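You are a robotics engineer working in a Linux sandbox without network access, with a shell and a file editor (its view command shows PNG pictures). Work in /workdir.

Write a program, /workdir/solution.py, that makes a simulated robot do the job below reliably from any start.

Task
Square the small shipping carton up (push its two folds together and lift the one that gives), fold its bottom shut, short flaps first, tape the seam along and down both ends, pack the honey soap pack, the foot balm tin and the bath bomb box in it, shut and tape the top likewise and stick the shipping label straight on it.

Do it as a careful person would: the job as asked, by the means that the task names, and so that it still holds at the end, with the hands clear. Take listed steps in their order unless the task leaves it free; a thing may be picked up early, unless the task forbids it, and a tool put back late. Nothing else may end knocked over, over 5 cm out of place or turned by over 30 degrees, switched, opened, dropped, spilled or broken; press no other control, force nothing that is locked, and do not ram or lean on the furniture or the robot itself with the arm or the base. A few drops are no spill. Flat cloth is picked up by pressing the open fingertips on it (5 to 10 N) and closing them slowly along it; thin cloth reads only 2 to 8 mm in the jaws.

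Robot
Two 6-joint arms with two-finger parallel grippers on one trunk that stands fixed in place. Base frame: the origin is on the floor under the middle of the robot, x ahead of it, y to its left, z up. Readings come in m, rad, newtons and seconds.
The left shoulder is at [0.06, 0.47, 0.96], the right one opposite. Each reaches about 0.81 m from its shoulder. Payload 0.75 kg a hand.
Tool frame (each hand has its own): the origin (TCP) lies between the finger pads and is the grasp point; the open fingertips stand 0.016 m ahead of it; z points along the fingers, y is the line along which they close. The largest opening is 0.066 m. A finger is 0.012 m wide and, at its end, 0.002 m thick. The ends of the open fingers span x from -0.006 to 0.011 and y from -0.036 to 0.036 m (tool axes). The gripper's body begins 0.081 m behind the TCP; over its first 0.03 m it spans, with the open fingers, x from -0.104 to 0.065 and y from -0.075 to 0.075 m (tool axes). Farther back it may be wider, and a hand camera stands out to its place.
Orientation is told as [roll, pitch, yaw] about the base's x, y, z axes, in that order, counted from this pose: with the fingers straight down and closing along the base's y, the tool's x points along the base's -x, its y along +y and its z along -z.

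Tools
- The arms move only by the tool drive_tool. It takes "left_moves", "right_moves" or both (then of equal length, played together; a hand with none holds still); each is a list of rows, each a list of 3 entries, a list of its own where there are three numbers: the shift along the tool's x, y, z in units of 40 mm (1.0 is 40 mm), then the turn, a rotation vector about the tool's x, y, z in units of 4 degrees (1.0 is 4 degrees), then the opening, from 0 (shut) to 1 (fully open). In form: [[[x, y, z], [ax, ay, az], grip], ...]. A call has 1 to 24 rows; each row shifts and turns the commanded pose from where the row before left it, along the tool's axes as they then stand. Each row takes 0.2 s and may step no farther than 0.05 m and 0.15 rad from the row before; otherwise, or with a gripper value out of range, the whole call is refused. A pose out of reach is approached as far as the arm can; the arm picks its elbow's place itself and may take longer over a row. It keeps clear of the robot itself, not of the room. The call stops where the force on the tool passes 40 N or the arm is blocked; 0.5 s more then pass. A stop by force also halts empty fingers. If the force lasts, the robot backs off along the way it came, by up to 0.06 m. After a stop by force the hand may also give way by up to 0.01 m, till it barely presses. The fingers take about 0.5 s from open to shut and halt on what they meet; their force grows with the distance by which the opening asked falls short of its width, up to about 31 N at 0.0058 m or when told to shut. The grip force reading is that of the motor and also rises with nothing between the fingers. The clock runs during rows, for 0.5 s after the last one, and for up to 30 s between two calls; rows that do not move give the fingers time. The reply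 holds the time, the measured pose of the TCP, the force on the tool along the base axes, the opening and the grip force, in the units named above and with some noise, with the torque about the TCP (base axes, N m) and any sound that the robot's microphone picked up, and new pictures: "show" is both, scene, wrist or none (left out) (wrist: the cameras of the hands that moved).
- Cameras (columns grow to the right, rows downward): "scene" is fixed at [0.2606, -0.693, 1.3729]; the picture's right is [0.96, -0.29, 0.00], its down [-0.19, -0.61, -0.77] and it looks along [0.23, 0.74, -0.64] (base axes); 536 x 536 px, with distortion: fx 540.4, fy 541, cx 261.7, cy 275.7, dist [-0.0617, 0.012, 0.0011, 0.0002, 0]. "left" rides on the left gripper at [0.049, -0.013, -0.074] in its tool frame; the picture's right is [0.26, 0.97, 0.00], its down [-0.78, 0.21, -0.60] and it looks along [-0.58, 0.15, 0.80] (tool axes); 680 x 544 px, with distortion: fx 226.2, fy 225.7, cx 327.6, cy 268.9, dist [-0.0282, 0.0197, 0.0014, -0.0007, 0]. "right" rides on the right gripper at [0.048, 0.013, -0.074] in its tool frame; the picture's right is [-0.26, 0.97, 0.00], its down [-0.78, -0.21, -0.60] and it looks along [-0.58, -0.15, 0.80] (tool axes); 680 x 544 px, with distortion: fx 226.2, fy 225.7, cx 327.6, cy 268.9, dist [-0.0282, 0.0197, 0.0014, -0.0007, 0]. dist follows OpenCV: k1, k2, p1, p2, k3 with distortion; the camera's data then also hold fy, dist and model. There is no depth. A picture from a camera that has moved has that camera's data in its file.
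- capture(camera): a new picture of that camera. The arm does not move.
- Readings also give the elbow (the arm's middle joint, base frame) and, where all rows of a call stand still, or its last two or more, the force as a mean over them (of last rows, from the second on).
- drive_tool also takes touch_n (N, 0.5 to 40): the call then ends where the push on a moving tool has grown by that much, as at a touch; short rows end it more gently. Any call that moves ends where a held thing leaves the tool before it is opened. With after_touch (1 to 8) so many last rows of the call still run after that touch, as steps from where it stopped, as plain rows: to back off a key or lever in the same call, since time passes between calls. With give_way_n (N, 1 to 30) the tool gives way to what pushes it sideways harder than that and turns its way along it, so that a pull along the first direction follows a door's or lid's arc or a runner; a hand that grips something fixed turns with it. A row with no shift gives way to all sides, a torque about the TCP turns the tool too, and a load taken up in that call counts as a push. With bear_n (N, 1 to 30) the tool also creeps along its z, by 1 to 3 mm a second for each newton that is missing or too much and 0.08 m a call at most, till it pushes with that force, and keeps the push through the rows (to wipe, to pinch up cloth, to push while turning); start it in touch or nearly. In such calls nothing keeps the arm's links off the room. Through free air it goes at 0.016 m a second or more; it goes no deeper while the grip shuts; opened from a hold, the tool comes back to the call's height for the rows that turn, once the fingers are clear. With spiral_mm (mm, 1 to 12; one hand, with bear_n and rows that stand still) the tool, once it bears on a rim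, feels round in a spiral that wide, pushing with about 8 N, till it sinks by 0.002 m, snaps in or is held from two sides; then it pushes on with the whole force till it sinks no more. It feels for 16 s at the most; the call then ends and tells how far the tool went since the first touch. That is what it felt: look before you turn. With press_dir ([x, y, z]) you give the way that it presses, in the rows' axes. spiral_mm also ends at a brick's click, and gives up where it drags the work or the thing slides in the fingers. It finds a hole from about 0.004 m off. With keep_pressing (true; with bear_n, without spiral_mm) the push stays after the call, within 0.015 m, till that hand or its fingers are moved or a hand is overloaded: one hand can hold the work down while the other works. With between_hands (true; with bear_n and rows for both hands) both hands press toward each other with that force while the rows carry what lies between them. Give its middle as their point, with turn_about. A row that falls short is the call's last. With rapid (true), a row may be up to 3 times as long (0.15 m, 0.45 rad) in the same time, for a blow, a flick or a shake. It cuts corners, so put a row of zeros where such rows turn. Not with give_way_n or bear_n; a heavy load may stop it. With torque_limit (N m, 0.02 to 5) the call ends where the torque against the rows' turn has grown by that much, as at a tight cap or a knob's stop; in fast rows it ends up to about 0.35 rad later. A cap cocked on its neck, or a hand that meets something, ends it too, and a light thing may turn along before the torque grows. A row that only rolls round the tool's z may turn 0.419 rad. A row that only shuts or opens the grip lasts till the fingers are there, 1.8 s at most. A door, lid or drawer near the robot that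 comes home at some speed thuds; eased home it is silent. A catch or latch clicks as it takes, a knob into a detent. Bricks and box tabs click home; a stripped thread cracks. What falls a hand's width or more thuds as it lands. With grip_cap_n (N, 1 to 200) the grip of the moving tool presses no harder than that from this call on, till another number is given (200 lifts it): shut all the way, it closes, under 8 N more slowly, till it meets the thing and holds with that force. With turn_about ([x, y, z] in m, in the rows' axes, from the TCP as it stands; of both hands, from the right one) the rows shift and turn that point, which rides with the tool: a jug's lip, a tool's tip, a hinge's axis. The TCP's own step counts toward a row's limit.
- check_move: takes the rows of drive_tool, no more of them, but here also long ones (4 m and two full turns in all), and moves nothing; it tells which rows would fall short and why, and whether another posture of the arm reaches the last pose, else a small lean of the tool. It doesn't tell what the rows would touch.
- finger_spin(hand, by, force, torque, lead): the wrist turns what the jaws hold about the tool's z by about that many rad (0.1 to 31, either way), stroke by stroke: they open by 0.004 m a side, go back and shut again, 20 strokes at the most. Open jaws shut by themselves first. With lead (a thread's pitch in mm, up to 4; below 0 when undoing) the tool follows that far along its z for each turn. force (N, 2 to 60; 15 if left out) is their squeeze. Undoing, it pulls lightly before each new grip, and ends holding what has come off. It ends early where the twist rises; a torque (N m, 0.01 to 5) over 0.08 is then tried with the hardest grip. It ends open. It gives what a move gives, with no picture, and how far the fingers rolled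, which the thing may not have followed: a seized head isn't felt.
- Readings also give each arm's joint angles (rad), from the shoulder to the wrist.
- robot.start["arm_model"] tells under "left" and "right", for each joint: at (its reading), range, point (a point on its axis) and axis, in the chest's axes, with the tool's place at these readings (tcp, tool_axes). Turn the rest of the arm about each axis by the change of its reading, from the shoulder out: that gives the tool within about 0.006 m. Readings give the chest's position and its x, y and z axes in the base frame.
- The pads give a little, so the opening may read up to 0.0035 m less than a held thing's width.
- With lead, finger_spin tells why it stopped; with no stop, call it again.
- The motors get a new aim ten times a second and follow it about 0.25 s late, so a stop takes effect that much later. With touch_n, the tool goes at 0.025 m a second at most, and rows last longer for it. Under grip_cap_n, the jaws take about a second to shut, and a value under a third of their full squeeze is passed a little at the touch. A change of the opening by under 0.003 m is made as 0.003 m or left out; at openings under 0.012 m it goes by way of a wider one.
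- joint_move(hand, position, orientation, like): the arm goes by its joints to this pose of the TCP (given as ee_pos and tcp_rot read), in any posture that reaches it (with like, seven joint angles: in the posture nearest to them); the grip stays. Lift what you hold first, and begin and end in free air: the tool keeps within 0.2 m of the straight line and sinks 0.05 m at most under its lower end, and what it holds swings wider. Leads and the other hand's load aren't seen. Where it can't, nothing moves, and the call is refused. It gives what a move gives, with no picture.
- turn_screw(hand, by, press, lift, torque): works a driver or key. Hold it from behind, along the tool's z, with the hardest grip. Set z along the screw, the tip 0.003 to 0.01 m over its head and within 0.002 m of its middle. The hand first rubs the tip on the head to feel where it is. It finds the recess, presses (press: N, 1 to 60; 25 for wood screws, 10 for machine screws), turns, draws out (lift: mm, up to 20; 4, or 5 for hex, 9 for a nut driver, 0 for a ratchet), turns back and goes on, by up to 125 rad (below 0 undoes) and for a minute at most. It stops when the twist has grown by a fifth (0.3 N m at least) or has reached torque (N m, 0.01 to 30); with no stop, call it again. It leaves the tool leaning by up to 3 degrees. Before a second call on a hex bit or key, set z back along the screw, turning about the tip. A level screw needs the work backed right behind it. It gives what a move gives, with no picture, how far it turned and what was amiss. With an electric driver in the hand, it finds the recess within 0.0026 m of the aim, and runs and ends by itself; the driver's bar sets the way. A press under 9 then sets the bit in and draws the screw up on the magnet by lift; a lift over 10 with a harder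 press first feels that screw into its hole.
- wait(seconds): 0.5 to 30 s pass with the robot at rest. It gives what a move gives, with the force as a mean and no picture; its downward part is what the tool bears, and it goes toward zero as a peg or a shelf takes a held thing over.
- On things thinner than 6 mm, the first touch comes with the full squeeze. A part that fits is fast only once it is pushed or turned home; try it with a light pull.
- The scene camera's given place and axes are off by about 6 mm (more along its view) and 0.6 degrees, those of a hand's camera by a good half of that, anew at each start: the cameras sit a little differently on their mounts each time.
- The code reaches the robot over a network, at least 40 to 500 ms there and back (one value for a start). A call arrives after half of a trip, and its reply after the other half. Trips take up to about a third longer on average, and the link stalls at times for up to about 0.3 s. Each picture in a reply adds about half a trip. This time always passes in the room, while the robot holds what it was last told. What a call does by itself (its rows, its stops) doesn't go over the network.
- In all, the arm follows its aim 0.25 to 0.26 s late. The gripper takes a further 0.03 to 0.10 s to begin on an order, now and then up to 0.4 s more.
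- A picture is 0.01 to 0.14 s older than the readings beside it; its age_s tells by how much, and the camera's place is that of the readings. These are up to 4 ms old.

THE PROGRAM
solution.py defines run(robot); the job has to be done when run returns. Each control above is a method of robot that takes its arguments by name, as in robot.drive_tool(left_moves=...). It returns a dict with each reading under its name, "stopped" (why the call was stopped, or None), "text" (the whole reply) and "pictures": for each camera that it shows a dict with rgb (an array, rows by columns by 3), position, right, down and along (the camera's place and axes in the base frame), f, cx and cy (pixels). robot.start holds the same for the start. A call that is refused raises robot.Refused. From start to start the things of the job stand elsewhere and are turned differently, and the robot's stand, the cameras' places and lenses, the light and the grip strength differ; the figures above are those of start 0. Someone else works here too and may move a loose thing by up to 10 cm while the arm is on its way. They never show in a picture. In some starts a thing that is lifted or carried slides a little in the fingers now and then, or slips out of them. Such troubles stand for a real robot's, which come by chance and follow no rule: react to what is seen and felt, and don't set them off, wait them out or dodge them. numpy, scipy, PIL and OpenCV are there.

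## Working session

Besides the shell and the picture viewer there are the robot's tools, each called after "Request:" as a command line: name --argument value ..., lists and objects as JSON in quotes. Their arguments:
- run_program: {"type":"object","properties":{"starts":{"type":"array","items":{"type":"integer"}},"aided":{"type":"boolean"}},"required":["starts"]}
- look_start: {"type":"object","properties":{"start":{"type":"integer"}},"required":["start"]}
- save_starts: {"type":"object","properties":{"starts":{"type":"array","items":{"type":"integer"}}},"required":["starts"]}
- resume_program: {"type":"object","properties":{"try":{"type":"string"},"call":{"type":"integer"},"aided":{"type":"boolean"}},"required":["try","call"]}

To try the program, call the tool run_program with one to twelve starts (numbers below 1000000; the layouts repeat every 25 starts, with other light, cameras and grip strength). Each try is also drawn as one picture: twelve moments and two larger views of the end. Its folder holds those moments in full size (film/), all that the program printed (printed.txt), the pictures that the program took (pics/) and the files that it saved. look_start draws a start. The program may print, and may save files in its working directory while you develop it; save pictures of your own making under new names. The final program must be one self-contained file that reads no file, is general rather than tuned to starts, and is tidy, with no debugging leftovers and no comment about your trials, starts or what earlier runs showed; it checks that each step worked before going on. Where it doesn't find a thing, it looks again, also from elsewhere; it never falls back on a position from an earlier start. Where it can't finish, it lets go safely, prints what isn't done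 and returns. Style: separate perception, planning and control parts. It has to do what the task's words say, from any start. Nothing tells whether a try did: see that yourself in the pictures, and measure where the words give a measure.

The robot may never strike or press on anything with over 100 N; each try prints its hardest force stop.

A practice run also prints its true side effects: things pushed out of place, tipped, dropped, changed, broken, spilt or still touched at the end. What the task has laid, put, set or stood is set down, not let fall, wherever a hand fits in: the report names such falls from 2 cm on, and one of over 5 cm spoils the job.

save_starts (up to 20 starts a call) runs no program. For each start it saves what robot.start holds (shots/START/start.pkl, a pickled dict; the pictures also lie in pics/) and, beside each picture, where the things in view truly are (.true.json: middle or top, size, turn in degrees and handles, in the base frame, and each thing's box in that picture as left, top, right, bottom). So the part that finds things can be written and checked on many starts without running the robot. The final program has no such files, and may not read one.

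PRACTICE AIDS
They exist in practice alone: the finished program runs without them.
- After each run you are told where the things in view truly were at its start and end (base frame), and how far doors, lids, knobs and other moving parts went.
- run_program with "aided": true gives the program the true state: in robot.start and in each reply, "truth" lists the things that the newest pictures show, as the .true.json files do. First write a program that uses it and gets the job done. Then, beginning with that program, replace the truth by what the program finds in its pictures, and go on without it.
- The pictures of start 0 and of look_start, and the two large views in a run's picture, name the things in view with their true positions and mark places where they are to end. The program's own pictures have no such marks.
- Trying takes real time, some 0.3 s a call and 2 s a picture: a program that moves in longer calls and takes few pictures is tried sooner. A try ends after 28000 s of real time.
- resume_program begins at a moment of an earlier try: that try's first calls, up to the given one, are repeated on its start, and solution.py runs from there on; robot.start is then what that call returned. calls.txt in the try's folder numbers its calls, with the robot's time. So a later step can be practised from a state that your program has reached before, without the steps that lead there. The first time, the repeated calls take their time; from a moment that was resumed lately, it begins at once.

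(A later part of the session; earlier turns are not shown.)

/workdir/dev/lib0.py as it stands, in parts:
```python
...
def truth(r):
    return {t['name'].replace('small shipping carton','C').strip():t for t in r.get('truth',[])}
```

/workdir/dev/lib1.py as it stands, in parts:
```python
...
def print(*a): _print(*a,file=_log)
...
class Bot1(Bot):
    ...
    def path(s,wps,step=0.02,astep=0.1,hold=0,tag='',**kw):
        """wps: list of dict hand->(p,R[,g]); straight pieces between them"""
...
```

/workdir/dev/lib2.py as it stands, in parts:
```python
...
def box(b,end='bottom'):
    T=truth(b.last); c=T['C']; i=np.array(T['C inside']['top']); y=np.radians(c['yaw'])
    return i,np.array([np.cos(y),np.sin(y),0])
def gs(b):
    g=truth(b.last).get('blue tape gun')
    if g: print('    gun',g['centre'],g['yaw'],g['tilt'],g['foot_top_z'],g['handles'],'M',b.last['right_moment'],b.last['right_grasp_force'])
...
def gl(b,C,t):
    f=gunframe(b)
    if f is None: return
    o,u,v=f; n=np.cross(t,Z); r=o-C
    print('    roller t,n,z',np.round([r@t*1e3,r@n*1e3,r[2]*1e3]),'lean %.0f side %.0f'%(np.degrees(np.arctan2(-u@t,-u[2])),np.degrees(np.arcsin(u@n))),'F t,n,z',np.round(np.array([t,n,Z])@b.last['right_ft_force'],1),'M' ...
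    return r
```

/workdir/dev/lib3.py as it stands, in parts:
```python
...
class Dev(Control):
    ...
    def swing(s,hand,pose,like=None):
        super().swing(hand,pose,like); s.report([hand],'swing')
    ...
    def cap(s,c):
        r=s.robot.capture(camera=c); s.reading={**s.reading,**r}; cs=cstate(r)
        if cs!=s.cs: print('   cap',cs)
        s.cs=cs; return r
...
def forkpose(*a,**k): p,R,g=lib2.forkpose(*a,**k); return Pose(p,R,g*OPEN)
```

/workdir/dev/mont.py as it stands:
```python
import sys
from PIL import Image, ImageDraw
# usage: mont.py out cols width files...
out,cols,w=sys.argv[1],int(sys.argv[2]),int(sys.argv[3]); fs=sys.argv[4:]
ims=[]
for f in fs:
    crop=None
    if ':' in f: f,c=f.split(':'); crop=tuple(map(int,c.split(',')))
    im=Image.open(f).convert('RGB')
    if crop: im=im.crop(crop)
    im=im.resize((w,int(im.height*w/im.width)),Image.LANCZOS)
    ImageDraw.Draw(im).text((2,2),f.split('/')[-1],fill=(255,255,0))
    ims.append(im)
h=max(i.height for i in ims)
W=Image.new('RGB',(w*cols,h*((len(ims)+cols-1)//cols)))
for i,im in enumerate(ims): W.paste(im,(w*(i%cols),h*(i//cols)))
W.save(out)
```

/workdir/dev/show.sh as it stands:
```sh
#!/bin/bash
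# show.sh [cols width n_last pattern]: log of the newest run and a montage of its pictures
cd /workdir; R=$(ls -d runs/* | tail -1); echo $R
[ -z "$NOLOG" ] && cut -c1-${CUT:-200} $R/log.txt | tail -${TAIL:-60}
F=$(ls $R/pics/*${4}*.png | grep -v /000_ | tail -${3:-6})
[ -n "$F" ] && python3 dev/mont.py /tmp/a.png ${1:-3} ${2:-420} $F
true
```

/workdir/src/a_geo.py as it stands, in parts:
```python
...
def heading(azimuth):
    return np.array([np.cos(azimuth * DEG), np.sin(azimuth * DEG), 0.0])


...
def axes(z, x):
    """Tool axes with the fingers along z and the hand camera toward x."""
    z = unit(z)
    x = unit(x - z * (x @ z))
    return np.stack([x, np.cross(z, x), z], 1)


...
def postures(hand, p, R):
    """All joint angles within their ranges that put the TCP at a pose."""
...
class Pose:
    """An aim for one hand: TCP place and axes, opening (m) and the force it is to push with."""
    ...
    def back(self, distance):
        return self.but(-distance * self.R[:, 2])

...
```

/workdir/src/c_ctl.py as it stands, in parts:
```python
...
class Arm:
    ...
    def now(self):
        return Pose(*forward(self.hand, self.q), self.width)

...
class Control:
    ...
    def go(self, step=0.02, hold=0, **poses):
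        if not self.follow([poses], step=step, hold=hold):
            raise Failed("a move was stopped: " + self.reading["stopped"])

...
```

```bash
cd /workdir && cat >> dev/lib3.py <<'E'
def gunB(roller,t,lean,beta=50,ur=0.197):
    n=np.cross(t,Z); l=np.radians(lean); be=np.radians(beta)
    u=-(np.cos(l)*Z+np.sin(l)*t); v=-np.cos(l)*t+np.sin(l)*Z
    return Pose(roller-ur*u+0.033*v,axes(np.cos(be)*u+np.sin(be)*n,u),0.0)
E
python3 - <<'E'
import sys; sys.path.insert(0,'/workdir/dev')
from lib3 import *
from builtins import print
C=np.array([0.39,-0.039,0.919]); t=heading(155)
for s,z,l in ((-0.17,0.03,0),(-0.126,-0.04,-15),(-0.04,0.012,0),(0,0.012,8),(0.05,.012,10),(0.08,.012,10),(0.107,.012,10),(0.107,.012,25),(0.107,0.016,35),(0.118,0.016,50),(0.131,0.005,58),(0.126,-0.05,58)):
    P=gunB(C+s*t+z*Z,t,l,beta=50)
    w=P.p-0.2*P.R[:,2]
    print(s,z,l,P.p.round(3),np.linalg.norm(w-SHOULDER['right']).round(3),[np.round(q/DEG) for q in postures('right',P.p,P.R)])
u=heading(5)
for e in (90,70,58,50):
  for z in (0.762,0.82,1.0):
    R=axes(np.cos(e*DEG)*u-np.sin(e*DEG)*Z,u)
    print(e,z,[np.round(q/DEG) for q in postures('right',np.array([0.427,-0.574,z]),R)])
E
rm -f log.txt
```

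```text
-0.17 0.03 0 [ 0.574 -0.125  1.146] 0.586 [array([ 25.,  32.,  41.,  32.,  69., -41.]), array([  25.,   32.,   41., -148.,  -69.,  139.])]
-0.126 -0.04 -15 [ 0.579 -0.127  1.061] 0.567 [array([ 21.,  35.,  52.,  45.,  66., -46.]), array([  21.,   35.,   52., -135.,  -66.,  134.])]
-0.04 0.012 0 [ 0.456 -0.07   1.128] 0.516 [array([ 38.,  12.,  75.,  27.,  50., -36.]), array([  38.,   12.,   75., -153.,  -50.,  144.])]
0 0.012 8 [ 0.395 -0.041  1.131] 0.492 [array([ 50.,   6.,  83.,  10.,  41., -24.]), array([  50.,    6.,   83., -170.,  -41.,  156.])]
0.05 0.012 10 [ 0.343 -0.017  1.131] 0.482 [array([ 59.,   4.,  86.,  -2.,  40., -10.])]
0.08 0.012 10 [ 0.316 -0.004  1.131] 0.48 [array([63.,  3., 86., -8., 40., -3.])]
0.107 0.012 10 [0.291 0.007 1.131] 0.48 [array([ 67.,   3.,  86., -12.,  41.,   3.])]
0.107 0.012 25 [0.245 0.029 1.123] 0.48 [array([ 80.,   6.,  87., -39.,  46.,  20.]), array([  80.,    6.,   87.,  141.,  -46., -160.])]
0.107 0.016 35 [0.215 0.043 1.115] 0.482 [array([ 87.,   9.,  86., -53.,  52.,  27.]), array([  87.,    9.,   86.,  127.,  -52., -153.])]
0.118 0.016 50 [0.166 0.066 1.087] 0.488 [array([ 96.,  17.,  84., -68.,  62.,  33.]), array([  96.,   17.,   84.,  112.,  -62., -147.])]
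0.131 0.005 58 [0.136 0.08  1.056] 0.493 [array([101.,  24.,  82., -75.,  67.,  36.]), array([ 101.,   24.,   82.,  105.,  -67., -144.])]
0.126 -0.05 58 [0.14  0.077 1.001] 0.475 [array([100.,  28.,  88., -79.,  65.,  45.]), array([ 100.,   28.,   88.,  101.,  -65., -135.])]
90 0.762 [array([-16.,  28., 113.,   0.,  39., 159.])]
90 0.82 [array([-16.,  20., 112.,   0.,  48., 159.])]
90 1.0 [array([-16.,   5.,  95.,   0.,  80., 159.])]
70 0.762 [array([-20.,  23., 128.,  38.,  14., 119.]), array([ -20.,   23.,  128., -142.,  -14.,  -61.])]
70 0.82 [array([-20.,  13., 127.,  22.,  23., 136.]), array([ -20.,   13.,  127., -158.,  -23.,  -44.])]
70 1.0 [array([-20.,  -6., 111.,  10.,  57., 151.]), array([ -20.,   -6.,  111., -170.,  -57.,  -29.])]
58 0.762 [array([-23.,  24., 135., 116.,  16.,  38.]), array([ -23.,   24.,  135.,  -64.,  -16., -142.])]
58 0.82 [array([-23.,  12., 135.,  74.,  15.,  82.]), array([ -23.,   12.,  135., -106.,  -15.,  -98.])]
58 1.0 [array([-23., -11., 120.,  21.,  44., 140.]), array([ -23.,  -11.,  120., -159.,  -44.,  -40.])]
50 0.762 [array([-26.,  26., 139., 135.,  28.,  17.]), array([ -26.,   26.,  139.,  -45.,  -28., -163.])]
50 0.82 [array([-26.,  13., 139., 112.,  21.,  42.]), array([ -26.,   13.,  139.,  -68.,  -21., -138.])]
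50 1.0 [array([-26., -14., 126.,  33.,  37., 128.]), array([ -26.,  -14.,  126., -147.,  -37.,  -52.])]
```

```bash
cd /workdir && cat > solution.py <<'E'
import os,sys,time
sys.path.insert(0,'/workdir/dev')
from lib3 import *
from lib2 import gs
def run(robot):
    b=Dev(robot); T=truth(b.cap('right')); g=T['blue tape gun']; b.cap('scene')
    c,d=box(b); n=np.cross(Z,d); t=-d; C=np.array([c[0],c[1],0.919])
    A=b.arm['right']; L=b.arm['left']
    u=heading(g['yaw']); v=np.cross(Z,u)
    o=np.array(g['centre'])+0.1415*u-0.0505*v
    p=o-0.195*u+0.033*v; p[2]=0.762
    P=Pose(p,axes(-Z,u),0.046)
    b.swing('right',P.back(0.12))
    b.go(right=P.back(0.04)); b.go(right=P,step=0.01); b.go(right=P.but(width=0),hold=4)
    A.load=(2.0,np.array([0.05,0,0.0]))
    b.go(right=P.but(0.08*Z,width=0),step=0.01); gs(b)
    A.load=(4.5,np.array([0.05,0,0.04]))
    b.go(right=P.but(0.26*Z,width=0),step=0.012,hold=1); gs(b); b.cap('scene'); b.cap('right')
    b.swing('right',gunB(np.array([0.55,-0.3,0.92]),heading(130),0)); gs(b); b.cap('scene'); b.cap('right')
    b.go(right=gunB(C-0.17*t+0.02*Z,t,0),hold=1); gl(b,C,t); gs(b); b.cap('scene'); b.cap('right'); b.cap('left')
E
```

```text
(no output)
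```

Request:
resume_program --try "runs/044_start2" --call 155 --aided true

```text
start 2: the program ran to its end; ended at 339 s after 17 calls; force stops 0; side effects: gift carton back bottom is still touched; gift carton front bottom is still touched; gift gun is still touched; picture: runs/051_start2/film.png
truly, at the start (base frame, m): small shipping carton middle [0.445, -0.145, 0.742], turned -90.0 degrees; honey soap pack middle [0.461, 0.181, 0.754], turned 15.0 degrees; small shipping carton inside top [0.4, -0.145, 0.818], turned -90.0 degrees; foot balm tin middle [0.426, 0.086, 0.756], turned -16.0 degrees; bath bomb box middle [0.329, 0.103, 0.761], turned 121.0 degrees; shipping label middle [0.585, 0.125, 0.815], turned -90.0 degrees; small shipping carton left bottom flap middle [0.36, -0.11, 0.748], turned to 0.0 degrees (shut 90.0, open 0.0); small shipping carton front bottom flap middle [0.356, -0.145, 0.742], turned to 0.0 degrees (shut 90.0, open 0.0); small shipping carton back bottom flap middle [0.356, -0.295, 0.751], turned to 0.0 degrees (shut 90.0, open 0.0); small shipping carton left wall middle [0.445, -0.11, 0.748], turned to 2.0 degrees (shut 90.0, open 0.0); small shipping carton back wall middle [0.445, -0.295, 0.751], turned to 178.0 degrees (shut 90.0, open 0.0); label feeder middle [0.611, 0.125, 0.777], turned -90.0 degrees; small shipping carton left top flap middle [0.53, -0.11, 0.748], turned to 0.0 degrees (shut 90.0, open 0.0); small shipping carton front top flap middle [0.534, -0.145, 0.742], turned to 0.0 degrees (shut 90.0, open 0.0); small shipping carton back top flap middle [0.534, -0.295, 0.751], turned to 0.0 degrees (shut 90.0, open 0.0)
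truly, at the end (base frame, m): small shipping carton middle [0.358, -0.111, 0.866], turned -25.0 degrees; honey soap pack middle [0.461, 0.181, 0.754], turned 15.0 degrees; small shipping carton inside top [0.39, -0.041, 0.911], turned -25.0 degrees; foot balm tin middle [0.424, 0.104, 0.756], turned -15.0 degrees; bath bomb box middle [0.329, 0.11, 0.761], turned 118.0 degrees; shipping label middle [0.585, 0.125, 0.815], turned -90.0 degrees; small shipping carton left bottom flap middle [0.322, -0.009, 0.909], turned to 96.5 degrees (shut 90.0, open 0.0); small shipping carton front bottom flap middle [0.374, -0.076, 0.917], turned to 89.8 degrees (shut 90.0, open 0.0); small shipping carton left wall middle [0.287, 0.006, 0.866], turned to 90.7 degrees (shut 90.0, open 0.0); small shipping carton back bottom flap middle [0.404, -0.005, 0.917], turned to 90.6 degrees (shut 90.0, open 0.0); blue tape gun middle [0.584, -0.146, 1.078], turned -169.0 degrees; small shipping carton back wall middle [0.42, 0.03, 0.866], turned to 89.3 degrees (shut 90.0, open 0.0); small shipping carton right bottom flap middle [0.456, -0.072, 0.911], turned to 93.9 degrees (shut 90.0, open 0.0); small shipping carton left top flap middle [0.288, 0.006, 0.781], turned to 1.0 degrees (shut 90.0, open 0.0); small shipping carton front top flap middle [0.358, -0.109, 0.778], turned to 2.2 degrees (shut 90.0, open 0.0); small shipping carton right wall middle [0.491, -0.087, 0.866], turned to 90.7 degrees (shut 90.0, open 0.0)
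truly, parts that move: small shipping carton left bottom flap turns from 90 (shut) to 0 (open) degrees: 0 at the start, 0 to 96.6 on the way, 96.5 at the end; small shipping carton front bottom flap turns from 90 (shut) to 0 (open) degrees: 0 at the start, 0 to 90.3 on the way, 89.8 at the end; small shipping carton back bottom flap turns from 90 (shut) to 0 (open) degrees: 0 at the start, 0 to 90.6 on the way, 90.6 at the end; small shipping carton left wall turns from 90 (shut) to 0 (open) degrees: 2 at the start, 2 to 91.4 on the way, 90.7 at the end; small shipping carton back wall turns from 90 (shut) to 0 (open) degrees: 178 at the start, 88.6 to 178 on the way, 89.3 at the end; small shipping carton left top flap turns from 90 (shut) to 0 (open) degrees: 0 at the start, 0 to 1 on the way, 1 at the end; small shipping carton front top flap turns from 90 (shut) to 0 (open) degrees: 0 at the start, 0 to 2.2 on the way, 2.2 at the end; small shipping carton back top flap turns from 90 (shut) to 0 (open) degrees: 0 at the start, -0.8 to 1 on the way, -0.8 at the end
```

```bash
cd /workdir && dev/show.sh 3 480 6
```

```text
runs/051_start2
restored /workdir/runs/044_start2/data.pkl press
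   cap C[0.358, -0.11, 0.866] y-25.0 t90 Bb=90 Bt=-0 bw=89 Fb=90 Ft=2 Lb=97 lw=91 Rb=92 rw=91
[swing] t=318 R[ 0.427 -0.575  0.882] e[ 0. -0. -0.] F[-0. -1.  1.] w66 a0.2
      C[0.358, -0.11, 0.866] y-25.0 t90 Bb=91 Bt=-1 bw=89 Fb=90 Ft=2 Lb=97 lw=91 Rb=94 rw=91
[] t=320 R[ 0.427 -0.575  0.804] e[-1.  1.  2.] F[0. 0. 2.] w46 a0.3
[] t=321 R[ 0.426 -0.576  0.763] e[-1. -1.  1.] F[ 1. -1.  1.] w46 a0.5
[] t=323 R[ 0.427 -0.577  0.763] e[-0. -2.  1.] F[-0.  1.  6.] w22 a0.3
[] t=326 R[ 0.426 -0.577  0.841] e[-1. -2. -1.] F[ 1. -0. -6.] w22 a0.5
      C[0.358, -0.111, 0.866] y-25.0 t90 Bb=91 Bt=-1 bw=89 Fb=90 Ft=2 Lb=97 lw=91 Rb=94 rw=91
    gun [0.481, -0.555, 0.826] 4.0 23 [0.737, 0.915] [[0.397, -0.578, 0.862]] M [-0.14, 0.24, 0.04] 32.0
[] t=330 R[ 0.426 -0.577  1.023] e[-1. -2.  1.] F[ 1.  0. -5.] w22 a0.6
    gun [0.478, -0.553, 0.995] 5.0 38 [0.876, 1.113] [[0.405, -0.577, 1.051]] M [-0.14, 0.28, -0.02] 32.3
[swing] t=334 R[ 0.57  -0.321  1.116] e[-1.  4. -1.] F[-2. -0. -6.] w22 a0.5
    gun [0.574, -0.342, 1.058] 167.0 89 [0.902, 1.215] [[0.566, -0.33, 1.152]] M [0.09, 0.0, -0.02] 32.4
[] t=338 R[ 0.574 -0.126  1.134] e[-0. -0. -2.] F[-4. -3. -6.] w22 a0.5
      C[0.358, -0.111, 0.866] y-25.0 t90 Bb=91 Bt=-1 bw=89 Fb=90 Ft=2 Lb=96 lw=91 Rb=94 rw=91
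    roller t,n,z [-164.  -17.   20.] lean -2 side -1 F t,n,z [ 2.6 -4.1 -5.6] M [-0.07 -0.    0.  ]
    gun [0.584, -0.146, 1.078] -169.0 88 [0.921, 1.234] [[0.573, -0.139, 1.172]] M [0.06, -0.03, 0.0] 31.2
   cap C[0.358, -0.111, 0.866] y-25.0 t90 Bb=91 bw=89 Fb=90 Ft=2 Lb=96 Lt=1 lw=91 Rb=94 rw=91
```

View /tmp/a.png

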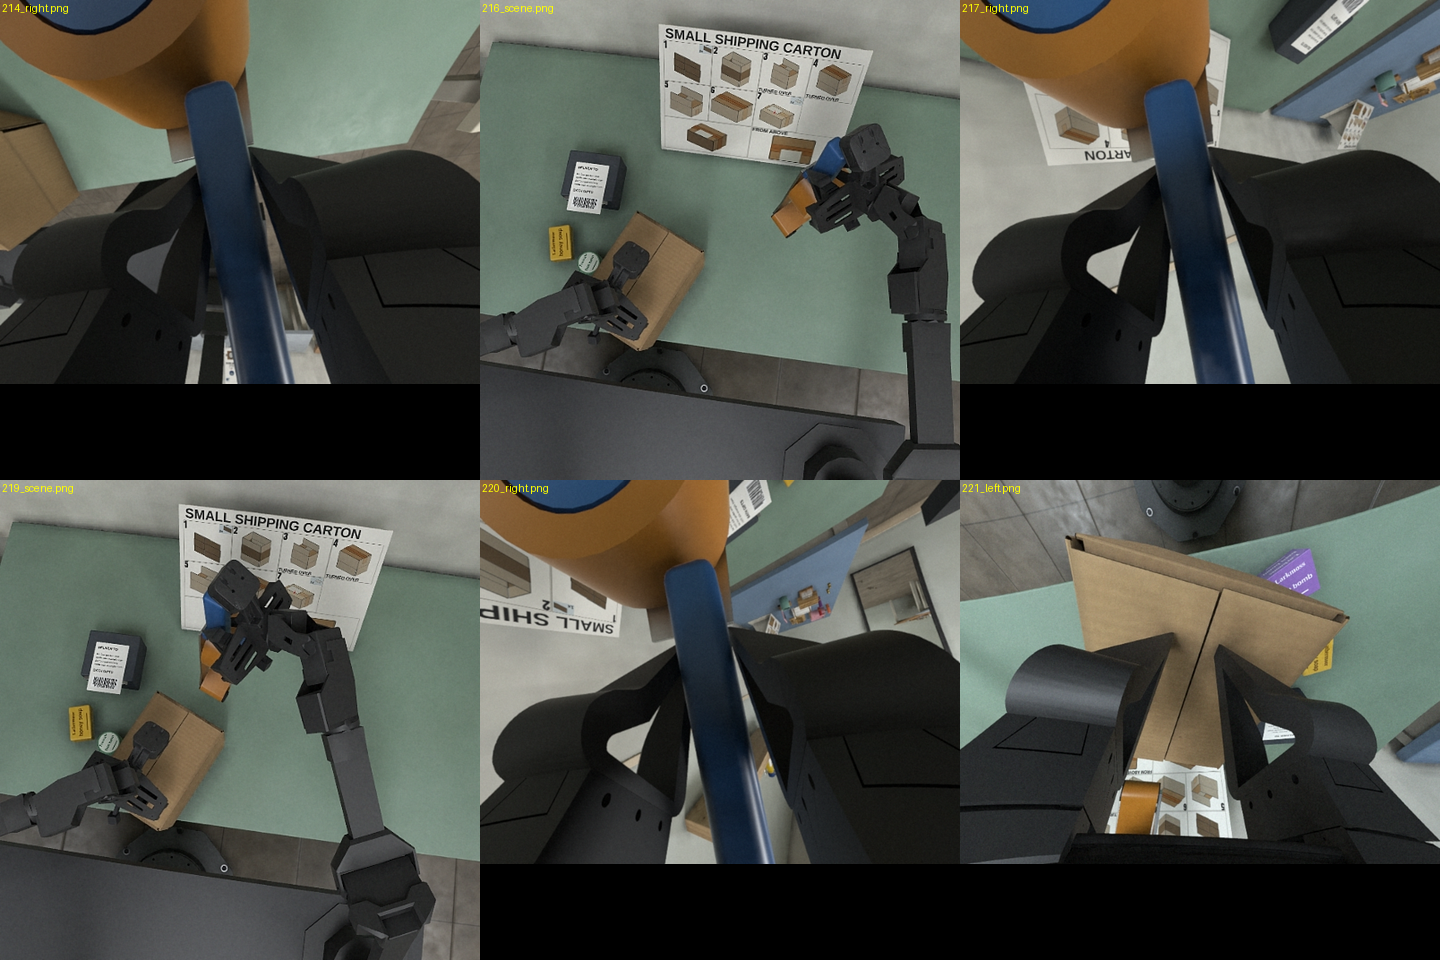

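```bash
cd /workdir && cat > solution.py <<'E'
import os,sys,time
sys.path.insert(0,'/workdir/dev')
from lib3 import *
def run(robot):
    b=Dev(robot); b.cap('scene')
    c,d=box(b); n=np.cross(Z,d); t=-d; C=np.array([c[0],c[1],0.919])
    A=b.arm['right']; L=b.arm['left']; A.load=(4.5,np.array([0.065,0,0.05]))
    off=np.array([0,0.0,-0.001])
    def G(s,z,l,F=(0,0)): return gunB(C+(s+0.005*F[0])*t+z*Z+off,t,l,beta=55).but(push=F[0]*t+F[1]*Z)
    b.go(right=G(-0.145,-0.045,-15),hold=1); r=gl(b,C,t)
    b.tag='in'
    for F in (3,5,6):
        b.go(right=G(-0.126,-0.045,-15,(F,0)),hold=1,step=0.005); gl(b,C,t)
    b.tag='up'
    for z in (-0.03,-0.02,-0.01):
        b.go(right=G(-0.126,z,-15,(6,0)),step=0.005); gl(b,C,t)
    b.tag='over'
    for s,z,l,F in ((-0.126,0.0,-15,(4,0)),(-0.126,0.016,-12,(1,0)),(-0.11,0.018,-12,(1,0)),(-0.105,0.012,-8,(1,-8)),(-0.085,0.012,-5,(1,-8)),(-0.07,0.012,0,(1,-8)),(-0.055,0.012,0,(1,-8))):
        b.go(right=G(s,z,l,F),step=0.005); gl(b,C,t)
    b.tag='left'
    b.swing('left',Pose(L.now.p+0.04*Z+0.01*n,axes(-Z-0.25*t,t)))
    f=forkpose(C+0.077*n-0.04*t-0.002*Z,-n,90,e=48,r=0.032,w=0.045,xs=t)
    b.go(left=f.but(0.06*n+0.07*Z),hold=1)
    b.tag='top'
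    for s,l in ((-0.04,0),(-0.01,6),(0.02,10),(0.05,10),(0.08,10),(0.095,10),(0.107,10)):
        b.go(right=G(s,0.012,l,(0,-7)),step=0.005); gl(b,C,t)
    b.cap('scene')
    b.tag='fork'
    b.go(left=f.but(0.01*n+0.02*Z),hold=1); b.go(left=f.but(push=-12*Z-1*n),hold=1)
    b.tag='edge'
    for s,z,l,F in ((0.107,0.016,35,(0,0)),(0.118,0.016,50,(0,0)),(0.131,0.005,58,(0,0)),(0.128,-0.006,58,(-2,0)),(0.126,-0.008,58,(-3,0)),(0.126,-0.008,58,(-4,0)),(0.126,-0.008,58,(-5,0))):
        b.go(right=G(s,z,l,F),step=0.005,hold=1); gl(b,C,t)
    b.tag='down'
    for z in (-0.016,-0.024,-0.032,-0.04,-0.048,-0.056,-0.064,-0.072):
        b.go(right=G(0.126,z,58,(-5,0)),step=0.005); gl(b,C,t)
    b.cap('scene')
    b.tag='cut'
    for s,z,l in ((0.135,-0.07,58),(0.14,-0.07,45),(0.15,-0.06,35),(0.16,-0.05,25),(0.18,-0.03,25),(0.2,0.0,25),(0.2,0.05,15)):
        b.go(right=G(s,z,l),step=0.01); gl(b,C,t)
    b.go(left=f.but(0.06*n+0.07*Z)); b.cap('scene')
E
tail -2 runs/051_start2/calls.txt
```

```text
171 338.6 s capture
172 338.9 s capture
```

Request:
resume_program --try "runs/051_start2" --call 169 --aided true

```text
start 2: the program ran to its end; ended at 422 s after 52 calls; force stops 0; side effects: gift gun is still touched; picture: runs/052_start2/film.png
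truly, at the start (base frame, m): small shipping carton middle [0.445, -0.145, 0.742], turned -90.0 degrees; honey soap pack middle [0.461, 0.181, 0.754], turned 15.0 degrees; small shipping carton inside top [0.4, -0.145, 0.818], turned -90.0 degrees; foot balm tin middle [0.426, 0.086, 0.756], turned -16.0 degrees; bath bomb box middle [0.329, 0.103, 0.761], turned 121.0 degrees; shipping label middle [0.585, 0.125, 0.815], turned -90.0 degrees; small shipping carton left bottom flap middle [0.36, -0.11, 0.748], turned to 0.0 degrees (shut 90.0, open 0.0); small shipping carton front bottom flap middle [0.356, -0.145, 0.742], turned to 0.0 degrees (shut 90.0, open 0.0); small shipping carton back bottom flap middle [0.356, -0.295, 0.751], turned to 0.0 degrees (shut 90.0, open 0.0); small shipping carton left wall middle [0.445, -0.11, 0.748], turned to 2.0 degrees (shut 90.0, open 0.0); small shipping carton back wall middle [0.445, -0.295, 0.751], turned to 178.0 degrees (shut 90.0, open 0.0); label feeder middle [0.611, 0.125, 0.777], turned -90.0 degrees; small shipping carton left top flap middle [0.53, -0.11, 0.748], turned to 0.0 degrees (shut 90.0, open 0.0); small shipping carton front top flap middle [0.534, -0.145, 0.742], turned to 0.0 degrees (shut 90.0, open 0.0); small shipping carton back top flap middle [0.534, -0.295, 0.751], turned to 0.0 degrees (shut 90.0, open 0.0)
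truly, at the end (base frame, m): small shipping carton middle [0.353, -0.108, 0.866], turned -24.0 degrees; honey soap pack middle [0.461, 0.181, 0.754], turned 15.0 degrees; small shipping carton inside top [0.384, -0.038, 0.911], turned -24.0 degrees; foot balm tin middle [0.424, 0.104, 0.756], turned -15.0 degrees; bath bomb box middle [0.327, 0.112, 0.761], turned 114.0 degrees; shipping label middle [0.585, 0.125, 0.815], turned -90.0 degrees; blue tape gun middle [0.221, 0.022, 1.105], turned -26.0 degrees; small shipping carton back bottom flap middle [0.398, -0.002, 0.917], turned to 90.5 degrees (shut 90.0, open 0.0); small shipping carton back wall middle [0.413, 0.033, 0.866], turned to 89.4 degrees (shut 90.0, open 0.0); small shipping carton right bottom flap middle [0.45, -0.068, 0.911], turned to 92.9 degrees (shut 90.0, open 0.0); small shipping carton right wall middle [0.485, -0.082, 0.866], turned to 90.6 degrees (shut 90.0, open 0.0); small shipping carton front bottom flap middle [0.368, -0.073, 0.917], turned to 90.5 degrees (shut 90.0, open 0.0); small shipping carton left bottom flap middle [0.315, -0.007, 0.909], turned to 96.5 degrees (shut 90.0, open 0.0); small shipping carton left wall middle [0.28, 0.007, 0.866], turned to 90.6 degrees (shut 90.0, open 0.0); small shipping carton right top flap middle [0.485, -0.083, 0.782], turned to -0.0 degrees (shut 90.0, open 0.0); label feeder middle [0.611, 0.125, 0.777], turned -90.0 degrees
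truly, parts that move: small shipping carton left bottom flap turns from 90 (shut) to 0 (open) degrees: 0 at the start, 0 to 96.6 on the way, 96.5 at the end; small shipping carton front bottom flap turns from 90 (shut) to 0 (open) degrees: 0 at the start, 0 to 90.6 on the way, 90.5 at the end; small shipping carton back bottom flap turns from 90 (shut) to 0 (open) degrees: 0 at the start, 0 to 90.7 on the way, 90.5 at the end; small shipping carton left wall turns from 90 (shut) to 0 (open) degrees: 2 at the start, 2 to 90.7 on the way, 90.6 at the end; small shipping carton back wall turns from 90 (shut) to 0 (open) degrees: 178 at the start, 89.3 to 178 on the way, 89.4 at the end; small shipping carton left top flap turns from 90 (shut) to 0 (open) degrees: 0 at the start, 0 to 1.1 on the way, 1 at the end; small shipping carton front top flap turns from 90 (shut) to 0 (open) degrees: 0 at the start, 0 to 4.6 on the way, 4.6 at the end; small shipping carton back top flap turns from 90 (shut) to 0 (open) degrees: 0 at the start, 0 to 0 on the way, 0 at the end
```

```bash
cd /workdir && TAIL=130 CUT=150 dev/show.sh 3 536 3
```

```text
runs/052_start2
restored /workdir/runs/051_start2/data.pkl 
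   cap C[0.358, -0.111, 0.866] y-25.0 t90 Bb=91 bw=89 Fb=90 Ft=2 Lb=96 Lt=1 lw=91 Rb=94 rw=91
[] t=340 R[ 0.597 -0.139  1.052] e[ 0. -1. -2.] F[ 1. -0. -3.] w22 a0.5
    roller t,n,z [-144.   -0.  -45.] lean -17 side 4 F t,n,z [-0.7 -0.1 -2.6] M [ 0.02 -0.06  0.04]
[in] t=343 R[ 0.57  -0.129  1.058] e[ 4. -7.  4.] F[ 8.  0. -3.] w22 a1.8 HEARD rip
    roller t,n,z [-124.    1.  -44.] lean -14 side 5 F t,n,z [-6.9  3.3 -3. ] M [-0.03 -0.73  0.04]
[in] t=344 R[ 0.559 -0.122  1.058] e[ 2. -4.  3.] F[ 9. -1. -4.] w23 a2.2
    roller t,n,z [-124.    2.  -49.] lean -10 side 5 F t,n,z [-8.6  3.3 -3.6] M [ 0.02 -0.93 -0.01]
[in] t=345 R[ 0.555 -0.12   1.059] e[ 2. -3.  4.] F[ 9. -1. -3.] w23 a2.2
    roller t,n,z [-125.    3.  -51.] lean -8 side 5 F t,n,z [-8.8  3.1 -2.8] M [ 0.08 -1.01 -0.04]
[up] t=347 R[ 0.554 -0.119  1.073] e[ 1. -2.  3.] F[ 5. -2. -5.] w23 a2.5 HEARD rip
    roller t,n,z [-124.    4.  -38.] lean -8 side 5 F t,n,z [-5.2  0.3 -5.1] M [-0.06 -1.08 -0.11]
[up] t=348 R[ 0.553 -0.118  1.082] e[ 1. -1.  3.] F[ 5. -3. -6.] w23 a2.4
    roller t,n,z [-124.    4.  -28.] lean -8 side 5 F t,n,z [-5.6 -0.4 -5.9] M [-0.09 -1.02 -0.13]
[up] t=349 R[ 0.553 -0.118  1.093] e[ 1. -1.  4.] F[ 5. -2. -6.] w23 a2.3 HEARD rip
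    roller t,n,z [-125.    5.  -17.] lean -7 side 5 F t,n,z [-5.7  0.5 -5.8] M [-0.09 -1.   -0.1 ]
[over] t=350 R[ 0.558 -0.116  1.099] e[-3.  4. -1.] F[-1. -3. -6.] w23 a1.4
    roller t,n,z [-125.    7.  -11.] lean -9 side 5 F t,n,z [ 0.1 -3.1 -6. ] M [-0.03 -0.52 -0.05]
[over] t=352 R[ 0.563 -0.118  1.118] e[-3.  5. -1.] F[-3. -0. -4.] w22 a0.8
    roller t,n,z [-116.    6.   13.] lean -13 side 5 F t,n,z [ 2.2 -1.6 -4.2] M [0.   0.   0.04]
[over] t=354 R[ 0.549 -0.113  1.122] e[-2.  3.  0.] F[ 6.  2. -3.] w22 a0.5
    roller t,n,z [-100.    5.   16.] lean -13 side 5 F t,n,z [-4.3  3.8 -2.6] M [-0.01  0.06  0.01]
[over] t=355 R[ 0.534 -0.108  1.121] e[-1.  1.  1.] F[3. 2. 5.] w22 a0.6 HEARD rip
    roller t,n,z [-93.   6.  13.] lean -11 side 5 F t,n,z [-2.2  2.7  4.9] M [0.03 0.46 0.  ]
[over] t=358 R[ 0.509 -0.096  1.124] e[ 2. -0.  1.] F[3. 1. 5.] w22 a0.7 HEARD rip
      C[0.358, -0.111, 0.866] y-25.0 t90 Bb=91 bw=89 Fb=91 Ft=2 Lb=96 Lt=1 lw=91 Rb=94 rw=91
    roller t,n,z [-76.   4.  12.] lean -8 side 5 F t,n,z [-2.2  2.4  4.8] M [0.12 0.43 0.06]
[over] t=360 R[ 0.479 -0.082  1.13 ] e[0. 0. 3.] F[3. 0. 6.] w22 a0.5 HEARD rip
    roller t,n,z [-60.   5.  11.] lean -3 side 5 F t,n,z [-2.4  1.7  5.5] M [0.11 0.21 0.01]
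[over] t=361 R[ 0.464 -0.074  1.131] e[-1.  2.  4.] F[3. 1. 5.] w22 a0.5 HEARD rip
    roller t,n,z [-44.   4.  12.] lean -3 side 4 F t,n,z [-2.7  2.1  5.3] M [ 0.05  0.25 -0.01]
[swing] t=362 L[ 0.33  -0.007  0.976] e[-0. -1.  2.] F[ 2. -4.  0.] w31 a0.5
      C[0.358, -0.11, 0.866] y-25.0 t90 Bb=91 bw=89 Fb=91 Ft=1 Lb=96 Lt=1 lw=91 Rb=94 rw=91
[left] t=365 L[0.483 0.063 0.989] e[1. 1. 0.] F[-5.  2. -0.] w44 a0.5
      C[0.358, -0.11, 0.866] y-25.0 t90 Bb=91 bw=89 Fb=91 Lb=96 lw=91 Rb=94 Rt=-0 rw=91
[top] t=366 R[ 0.46  -0.074  1.13 ] e[ 4. -2.  3.] F[3. 2. 5.] w22 a0.5
    roller t,n,z [-39.   3.  13.] lean -3 side 4 F t,n,z [-2.   2.6  5. ] M [-0.03  0.27  0.01]
[top] t=369 R[ 0.413 -0.053  1.135] e[ 3. -3.  5.] F[3. 1. 5.] w22 a0.8 HEARD rip, rip
    roller t,n,z [-12.   2.  12.] lean 4 side 5 F t,n,z [-2.4  2.3  5.4] M [-0.01  0.08  0.  ]
[top] t=372 R[ 0.373 -0.035  1.138] e[ 2. -3.  8.] F[2. 0. 7.] w22 a1.0 HEARD rip
      C[0.358, -0.109, 0.866] y-25.0 t90 Bb=91 bw=89 Fb=91 Lb=96 lw=91 Rb=94 Rt=-0 rw=91
    roller t,n,z [15. -1. 12.] lean 8 side 4 F t,n,z [-1.3  0.7  7.3] M [0.28 0.05 0.04]
[top] t=374 R[ 0.347 -0.022  1.139] e[ 4. -3.  9.] F[2. 0. 6.] w22 a1.3 HEARD rip
    roller t,n,z [44.  0. 12.] lean 8 side 4 F t,n,z [-1.8  1.4  6.5] M [ 0.09 -0.04  0.  ]
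[top] t=376 R[ 0.32  -0.009  1.138] e[ 4. -3.  8.] F[2. 1. 6.] w22 a1.0 HEARD rip
      C[0.358, -0.109, 0.866] y-25.0 t90 Bb=90 bw=89 Fb=91 Lb=96 lw=91 Rb=94 Rt=-0 rw=91
    roller t,n,z [72. -0. 12.] lean 8 side 4 F t,n,z [-1.1  1.5  6. ] M [0.   0.01 0.03]
[top] t=377 R[ 0.306 -0.003  1.138] e[ 4. -3.  8.] F[2. 2. 7.] w22 a1.0
    roller t,n,z [88.  0. 12.] lean 8 side 4 F t,n,z [-1.6  2.5  6.6] M [-0.   -0.03  0.01]
[top] t=378 R[0.292 0.003 1.138] e[ 1. -2.  9.] F[ 1. -0.  7.] w22 a0.9 HEARD rip
      C[0.351, -0.107, 0.872] y-25.0 t90 Bb=90 bw=89 Fb=91 Lb=96 lw=91 Rb=94 Rt=-0 rw=91
    roller t,n,z [104.  -4.  11.] lean 8 side 3 F t,n,z [-1.1  0.2  6.8] M [0.23 0.09 0.02]
[fork] t=380 L[0.46  0.016 0.939] e[-1. -1.  0.] F[0. 0. 1.] w44 a0.5
      C[0.35, -0.107, 0.872] y-25.0 t90 Bb=90 bw=89 Fb=91 Ft=1 Lb=96 lw=91 Rb=94 Rt=-0 rw=91
[fork] t=382 L[0.461 0.013 0.913] e[ 4.  5. -6.] F[1. 2. 9.] w44 a0.8
      C[0.355, -0.11, 0.866] y-24.0 t90 Bb=90 bw=89 Fb=91 Ft=3 Lb=96 lw=91 Rb=94 Rt=-0 rw=91
[edge] t=386 R[0.217 0.041 1.121] e[2. 1. 6.] F[-1. -1. -2.] w22 a0.6
      C[0.354, -0.112, 0.866] y-24.0 t90 Bb=90 bw=89 Fb=91 Ft=4 Lb=96 lw=91 Rb=94 Rt=-0 rw=91
    roller t,n,z [98. -8. 12.] lean 33 side 1 F t,n,z [ 0.4 -1.5 -1.6] M [0.01 0.05 0.02]
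[edge] t=390 R[0.168 0.063 1.092] e[ 2. -1.  6.] F[ 0. -3. -1.] w22 a0.7
      C[0.354, -0.112, 0.866] y-24.0 t90 Bb=90 bw=89 Fb=90 Ft=4 Lb=96 lw=91 Rb=94 Rt=-0 rw=91
    roller t,n,z [101. -14.  11.] lean 49 side -0 F t,n,z [-1.7 -2.7 -0.6] M [ 0.06 -0.14  0.04]
[edge] t=393 R[0.138 0.078 1.065] e[ 2.  0. 10.] F[ 1. -2.  2.] w22 a1.8
      C[0.354, -0.112, 0.866] y-24.0 t90 Bb=90 bw=89 Fb=90 Ft=4 Lb=96 lw=91 Rb=93 Rt=-0 rw=91
    roller t,n,z [107. -12.  10.] lean 59 side -0 F t,n,z [-1.8 -1.6  2.1] M [ 0.18 -0.63 -0.01]
[edge] t=394 R[0.152 0.07  1.064] e[ 4. -2. 19.] F[-1.  3.  4.] w22 a2.2 HEARD rip
    roller t,n,z [ 89. -13.  12.] lean 60 side -0 F t,n,z [2.4 2.2 3.7] M [ 0.21 -0.8  -0.04]
[edge] t=396 R[0.163 0.067 1.061] e[ 9. -2. 18.] F[-1.  2.  4.] w22 a2.3 HEARD rip
    roller t,n,z [ 76. -14.  12.] lean 61 side -1 F t,n,z [1.7 1.8 4.3] M [ 0.1  -0.87  0.02]
[edge] t=397 R[0.171 0.064 1.061] e[13. -3. 19.] F[-0.  3.  3.] w22 a2.2
    roller t,n,z [ 67. -14.  12.] lean 61 side -2 F t,n,z [1.2 2.4 3.3] M [ 0.11 -0.74  0.05]
[edge] t=398 R[0.18  0.061 1.061] e[17. -4. 19.] F[-1.  3.  2.] w22 a2.4
    roller t,n,z [ 58. -14.  12.] lean 61 side -2 F t,n,z [1.8 2.2 2. ] M [ 0.1  -0.7   0.05]
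[down] t=400 R[0.18  0.063 1.05 ] e[17. -2. 16.] F[-1.  0.  5.] w23 a3.0 HEARD rip
    roller t,n,z [ 51. -16.  12.] lean 65 side -3 F t,n,z [ 1.2 -0.2  4.9] M [-0.01 -1.08  0.02]
[down] t=401 R[0.179 0.063 1.043] e[17. -2. 16.] F[-1.  1.  6.] w23 a2.9
    roller t,n,z [ 47. -15.  12.] lean 67 side -2 F t,n,z [1.7 0.8 6. ] M [ 0.07 -1.1  -0.01]
[down] t=402 R[0.18  0.064 1.036] e[17. -1. 18.] F[-1.  2.  8.] w24 a3.4
      C[0.354, -0.112, 0.866] y-24.0 t90 Bb=91 bw=89 Fb=90 Ft=4 Lb=96 lw=91 Rb=93 Rt=-0 rw=91
    roller t,n,z [ 44. -16.  12.] lean 69 side -3 F t,n,z [1.3 1.3 8. ] M [ 0.01 -1.34  0.04]
[down] t=403 R[0.18  0.064 1.027] e[18. -1. 17.] F[0. 2. 7.] w25 a3.4
      C[0.354, -0.112, 0.866] y-24.0 t90 Bb=90 bw=89 Fb=90 Ft=4 Lb=96 lw=91 Rb=93 Rt=-0 rw=91
    roller t,n,z [ 39. -18.  12.] lean 71 side -4 F t,n,z [0.4 1.9 6.6] M [ 0.03 -1.34  0.14]
[down] t=404 R[0.181 0.063 1.021] e[18. -1. 19.] F[1. 1. 7.] w26 a3.8
    roller t,n,z [ 34. -19.  14.] lean 74 side -4 F t,n,z [-0.4  1.3  7.2] M [ 0.06 -1.58  0.23]
[down] t=405 R[0.18  0.064 1.014] e[18. -1. 19.] F[-0.  1.  7.] w26 a4.0
      C[0.354, -0.113, 0.866] y-24.0 t90 Bb=90 bw=89 Fb=90 Ft=4 Lb=96 lw=91 Rb=93 Rt=-0 rw=91
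    roller t,n,z [ 31. -19.  12.] lean 76 side -4 F t,n,z [0.6 1.  7.4] M [ 0.16 -1.71  0.24]
[down] t=406 R[0.18  0.065 1.005] e[17.  1. 19.] F[-1.  3.  9.] w28 a4.3
    roller t,n,z [ 29. -23.  13.] lean 78 side -6 F t,n,z [2.3 1.9 8.9] M [ 0.27 -1.8   0.08]
[down] t=408 R[0.181 0.065 1.   ] e[18.  0. 21.] F[-0.  2. 11.] w28 a5.0
    roller t,n,z [ 26. -22.  13.] lean 80 side -5 F t,n,z [ 1.1  2.2 11.2] M [ 0.32 -2.15  0.14]
[cut] t=410 R[0.136 0.083 1.001] e[ 4.  4. 21.] F[ 1. -2.  7.] w28 a4.8
      C[0.354, -0.113, 0.866] y-24.0 t90 Bb=90 bw=89 Fb=90 Ft=5 Lb=96 lw=91 Rb=93 Rt=-0 rw=91
    roller t,n,z [ 74. -17.  13.] lean 80 side -3 F t,n,z [-2.2 -1.5  7.2] M [ 0.25 -2.    0.02]
[cut] t=411 R[0.159 0.07  1.044] e[ 1.  2. 33.] F[-1.  1. 10.] w28 a5.5
    roller t,n,z [ 68. -15.  13.] lean 66 side -2 F t,n,z [1.3 0.2 9.5] M [ 0.33 -2.09 -0.27]
[cut] t=413 R[0.182 0.059 1.073] e[ 6.  0. 34.] F[ 1.  0. 10.] w28 a5.5
    roller t,n,z [ 67. -14.  13.] lean 56 side -2 F t,n,z [-0.7  0.6 10. ] M [ 0.32 -1.91 -0.14]
[cut] t=414 R[0.207 0.047 1.097] e[10. -2. 37.] F[ 1. -0. 10.] w28 a5.8
      C[0.353, -0.113, 0.866] y-24.0 t90 Bb=90 bw=89 Fb=90 Ft=5 Lb=96 lw=91 Rb=93 Rt=-0 rw=91
    roller t,n,z [ 67. -15.  13.] lean 46 side -2 F t,n,z [-1.3  0.2 10.5] M [ 0.21 -1.82 -0.02]
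[cut] t=416 R[0.185 0.059 1.1  ] e[ 6.  1. 19.] F[ 2. -1.  6.] w28 a3.5
    roller t,n,z [ 97. -16.  12.] lean 45 side -3 F t,n,z [-2.  -0.6  5.8] M [-0.   -1.07  0.16]
[cut] t=417 R[0.161 0.065 1.11 ] e[ 1. -1. -1.] F[-0. -3. -4.] w22 a0.4 HEARD snap
    roller t,n,z [204. -13. -16.] lean 19 side 0 F t,n,z [-0.9 -2.9 -4.4] M [-0.08  0.2   0.  ]
[cut] t=420 R[0.193 0.05  1.167] e[ 1. -1. -0.] F[-0.  0. -5.] w22 a0.4
    roller t,n,z [209. -13.  38.] lean 9 side 1 F t,n,z [ 0.6  0.1 -4.9] M [-0.08  0.15  0.  ]
[cut] t=422 L[0.484 0.064 0.99 ] e[1. 1. 1.] F[-0.  0. -2.] w44 a0.8
      C[0.353, -0.108, 0.866] y-24.0 t90 Bb=90 bw=89 Fb=90 Lb=96 lw=91 Rb=93 Rt=-0 rw=91
```

View /tmp/a.png

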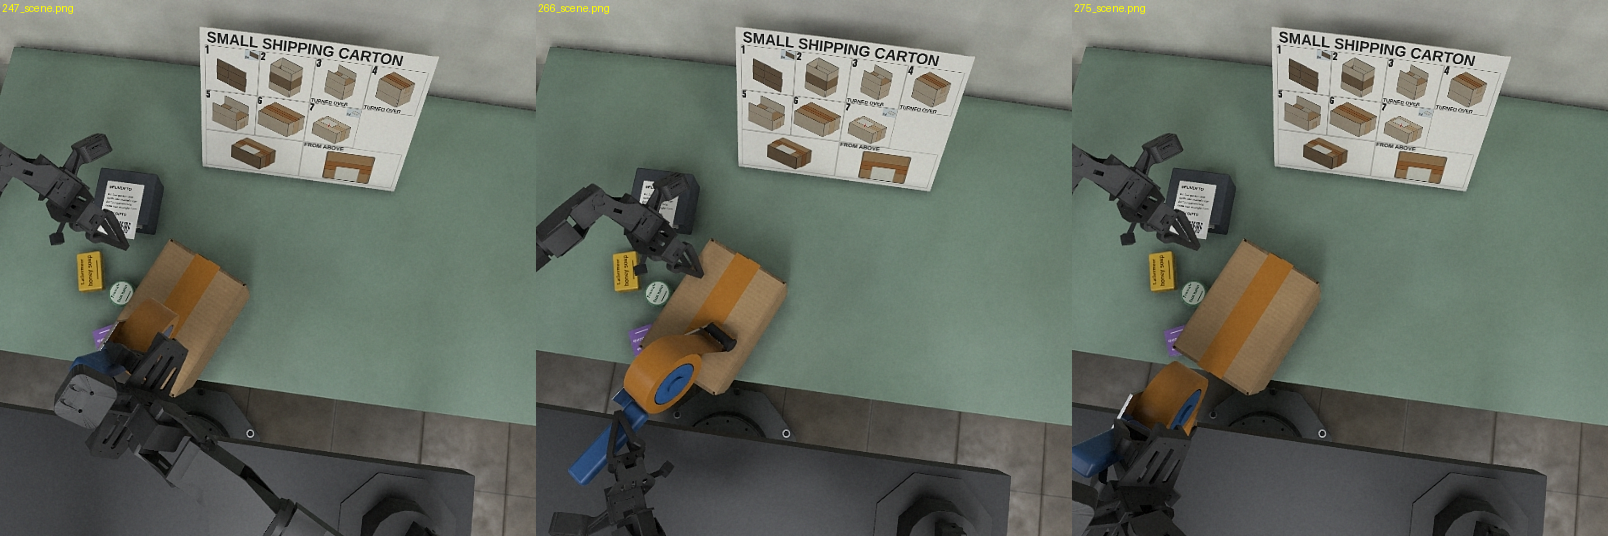

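```bash
cd /workdir
ls shots/0 shots/0/pics; python3 dev/mont.py /tmp/a.png 5 380 $(for i in $(seq 0 24); do ls shots/$i/pics/*scene.png; done); cat dev/vis0.py dev/mont.py
```

```text
shots/0:
pics
start.pkl

shots/0/pics:
000_left.json
000_left.png
000_left.true.json
000_right.json
000_right.png
000_right.true.json
000_scene.json
000_scene.png
000_scene.true.json
import numpy as np, cv2, json
from PIL import Image
def load(f):
    c=json.load(open(f.replace('.png','.json'))); c['rgb']=np.array(Image.open(f).convert('RGB')); return c
def project(c,P):
    P=np.asarray(P,float)-np.array(c['position'])
    z=P@np.array(c['along']); x=P@np.array(c['right'])/z; y=P@np.array(c['down'])/z
    k1,k2,p1,p2,k3=c['dist']; r2=x*x+y*y; g=1+r2*(k1+r2*(k2+r2*k3))
    u=c['f']*(x*g+2*p1*x*y+p2*(r2+2*x*x))+c['cx']; v=c['fy']*(y*g+p1*(r2+2*y*y)+2*p2*x*y)+c['cy']
    return np.stack([np.where(z>0,u,-1e4),v],-1)
def ortho(c,x0,x1,y0,y1,z,res=0.001,grid=0.01):
    xs=np.arange(x1,x0,-res); ys=np.arange(y1,y0,-res)
    X,Y=np.meshgrid(xs,ys,indexing='ij')
    uv=project(c,np.stack([X,Y,np.full_like(X,z)],-1)).astype(np.float32)
    im=cv2.remap(c['rgb'],uv[...,0],uv[...,1],cv2.INTER_CUBIC)
    if grid:
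        for x in np.arange(np.ceil(x0/grid)*grid,x1,grid):
            r=int(round((x1-x)/res)); cv2.putText(im,'%.2f'%x,(0,r),0,0.35,(255,255,0))
            for y in np.arange(np.ceil(y0/grid)*grid,y1,grid):
                cv2.circle(im,(int(round((y1-y)/res)),r),1,(255,255,0),-1)
        for y in np.arange(np.ceil(y0/grid)*grid,y1,grid*2):
            cv2.putText(im,'%.2f'%y,(int(round((y1-y)/res))-15,10),0,0.35,(255,255,0))
    return im
import sys
from PIL import Image, ImageDraw
# usage: mont.py out cols width files...
out,cols,w=sys.argv[1],int(sys.argv[2]),int(sys.argv[3]); fs=sys.argv[4:]
ims=[]
for f in fs:
    crop=None
    if ':' in f: f,c=f.split(':'); crop=tuple(map(int,c.split(',')))
    im=Image.open(f).convert('RGB')
    if crop: im=im.crop(crop)
    im=im.resize((w,int(im.height*w/im.width)),Image.LANCZOS)
    ImageDraw.Draw(im).text((2,2),f.split('/')[-1],fill=(255,255,0))
    ims.append(im)
h=max(i.height for i in ims)
W=Image.new('RGB',(w*cols,h*((len(ims)+cols-1)//cols)))
for i,im in enumerate(ims): W.paste(im,(w*(i%cols),h*(i//cols)))
W.save(out)
```

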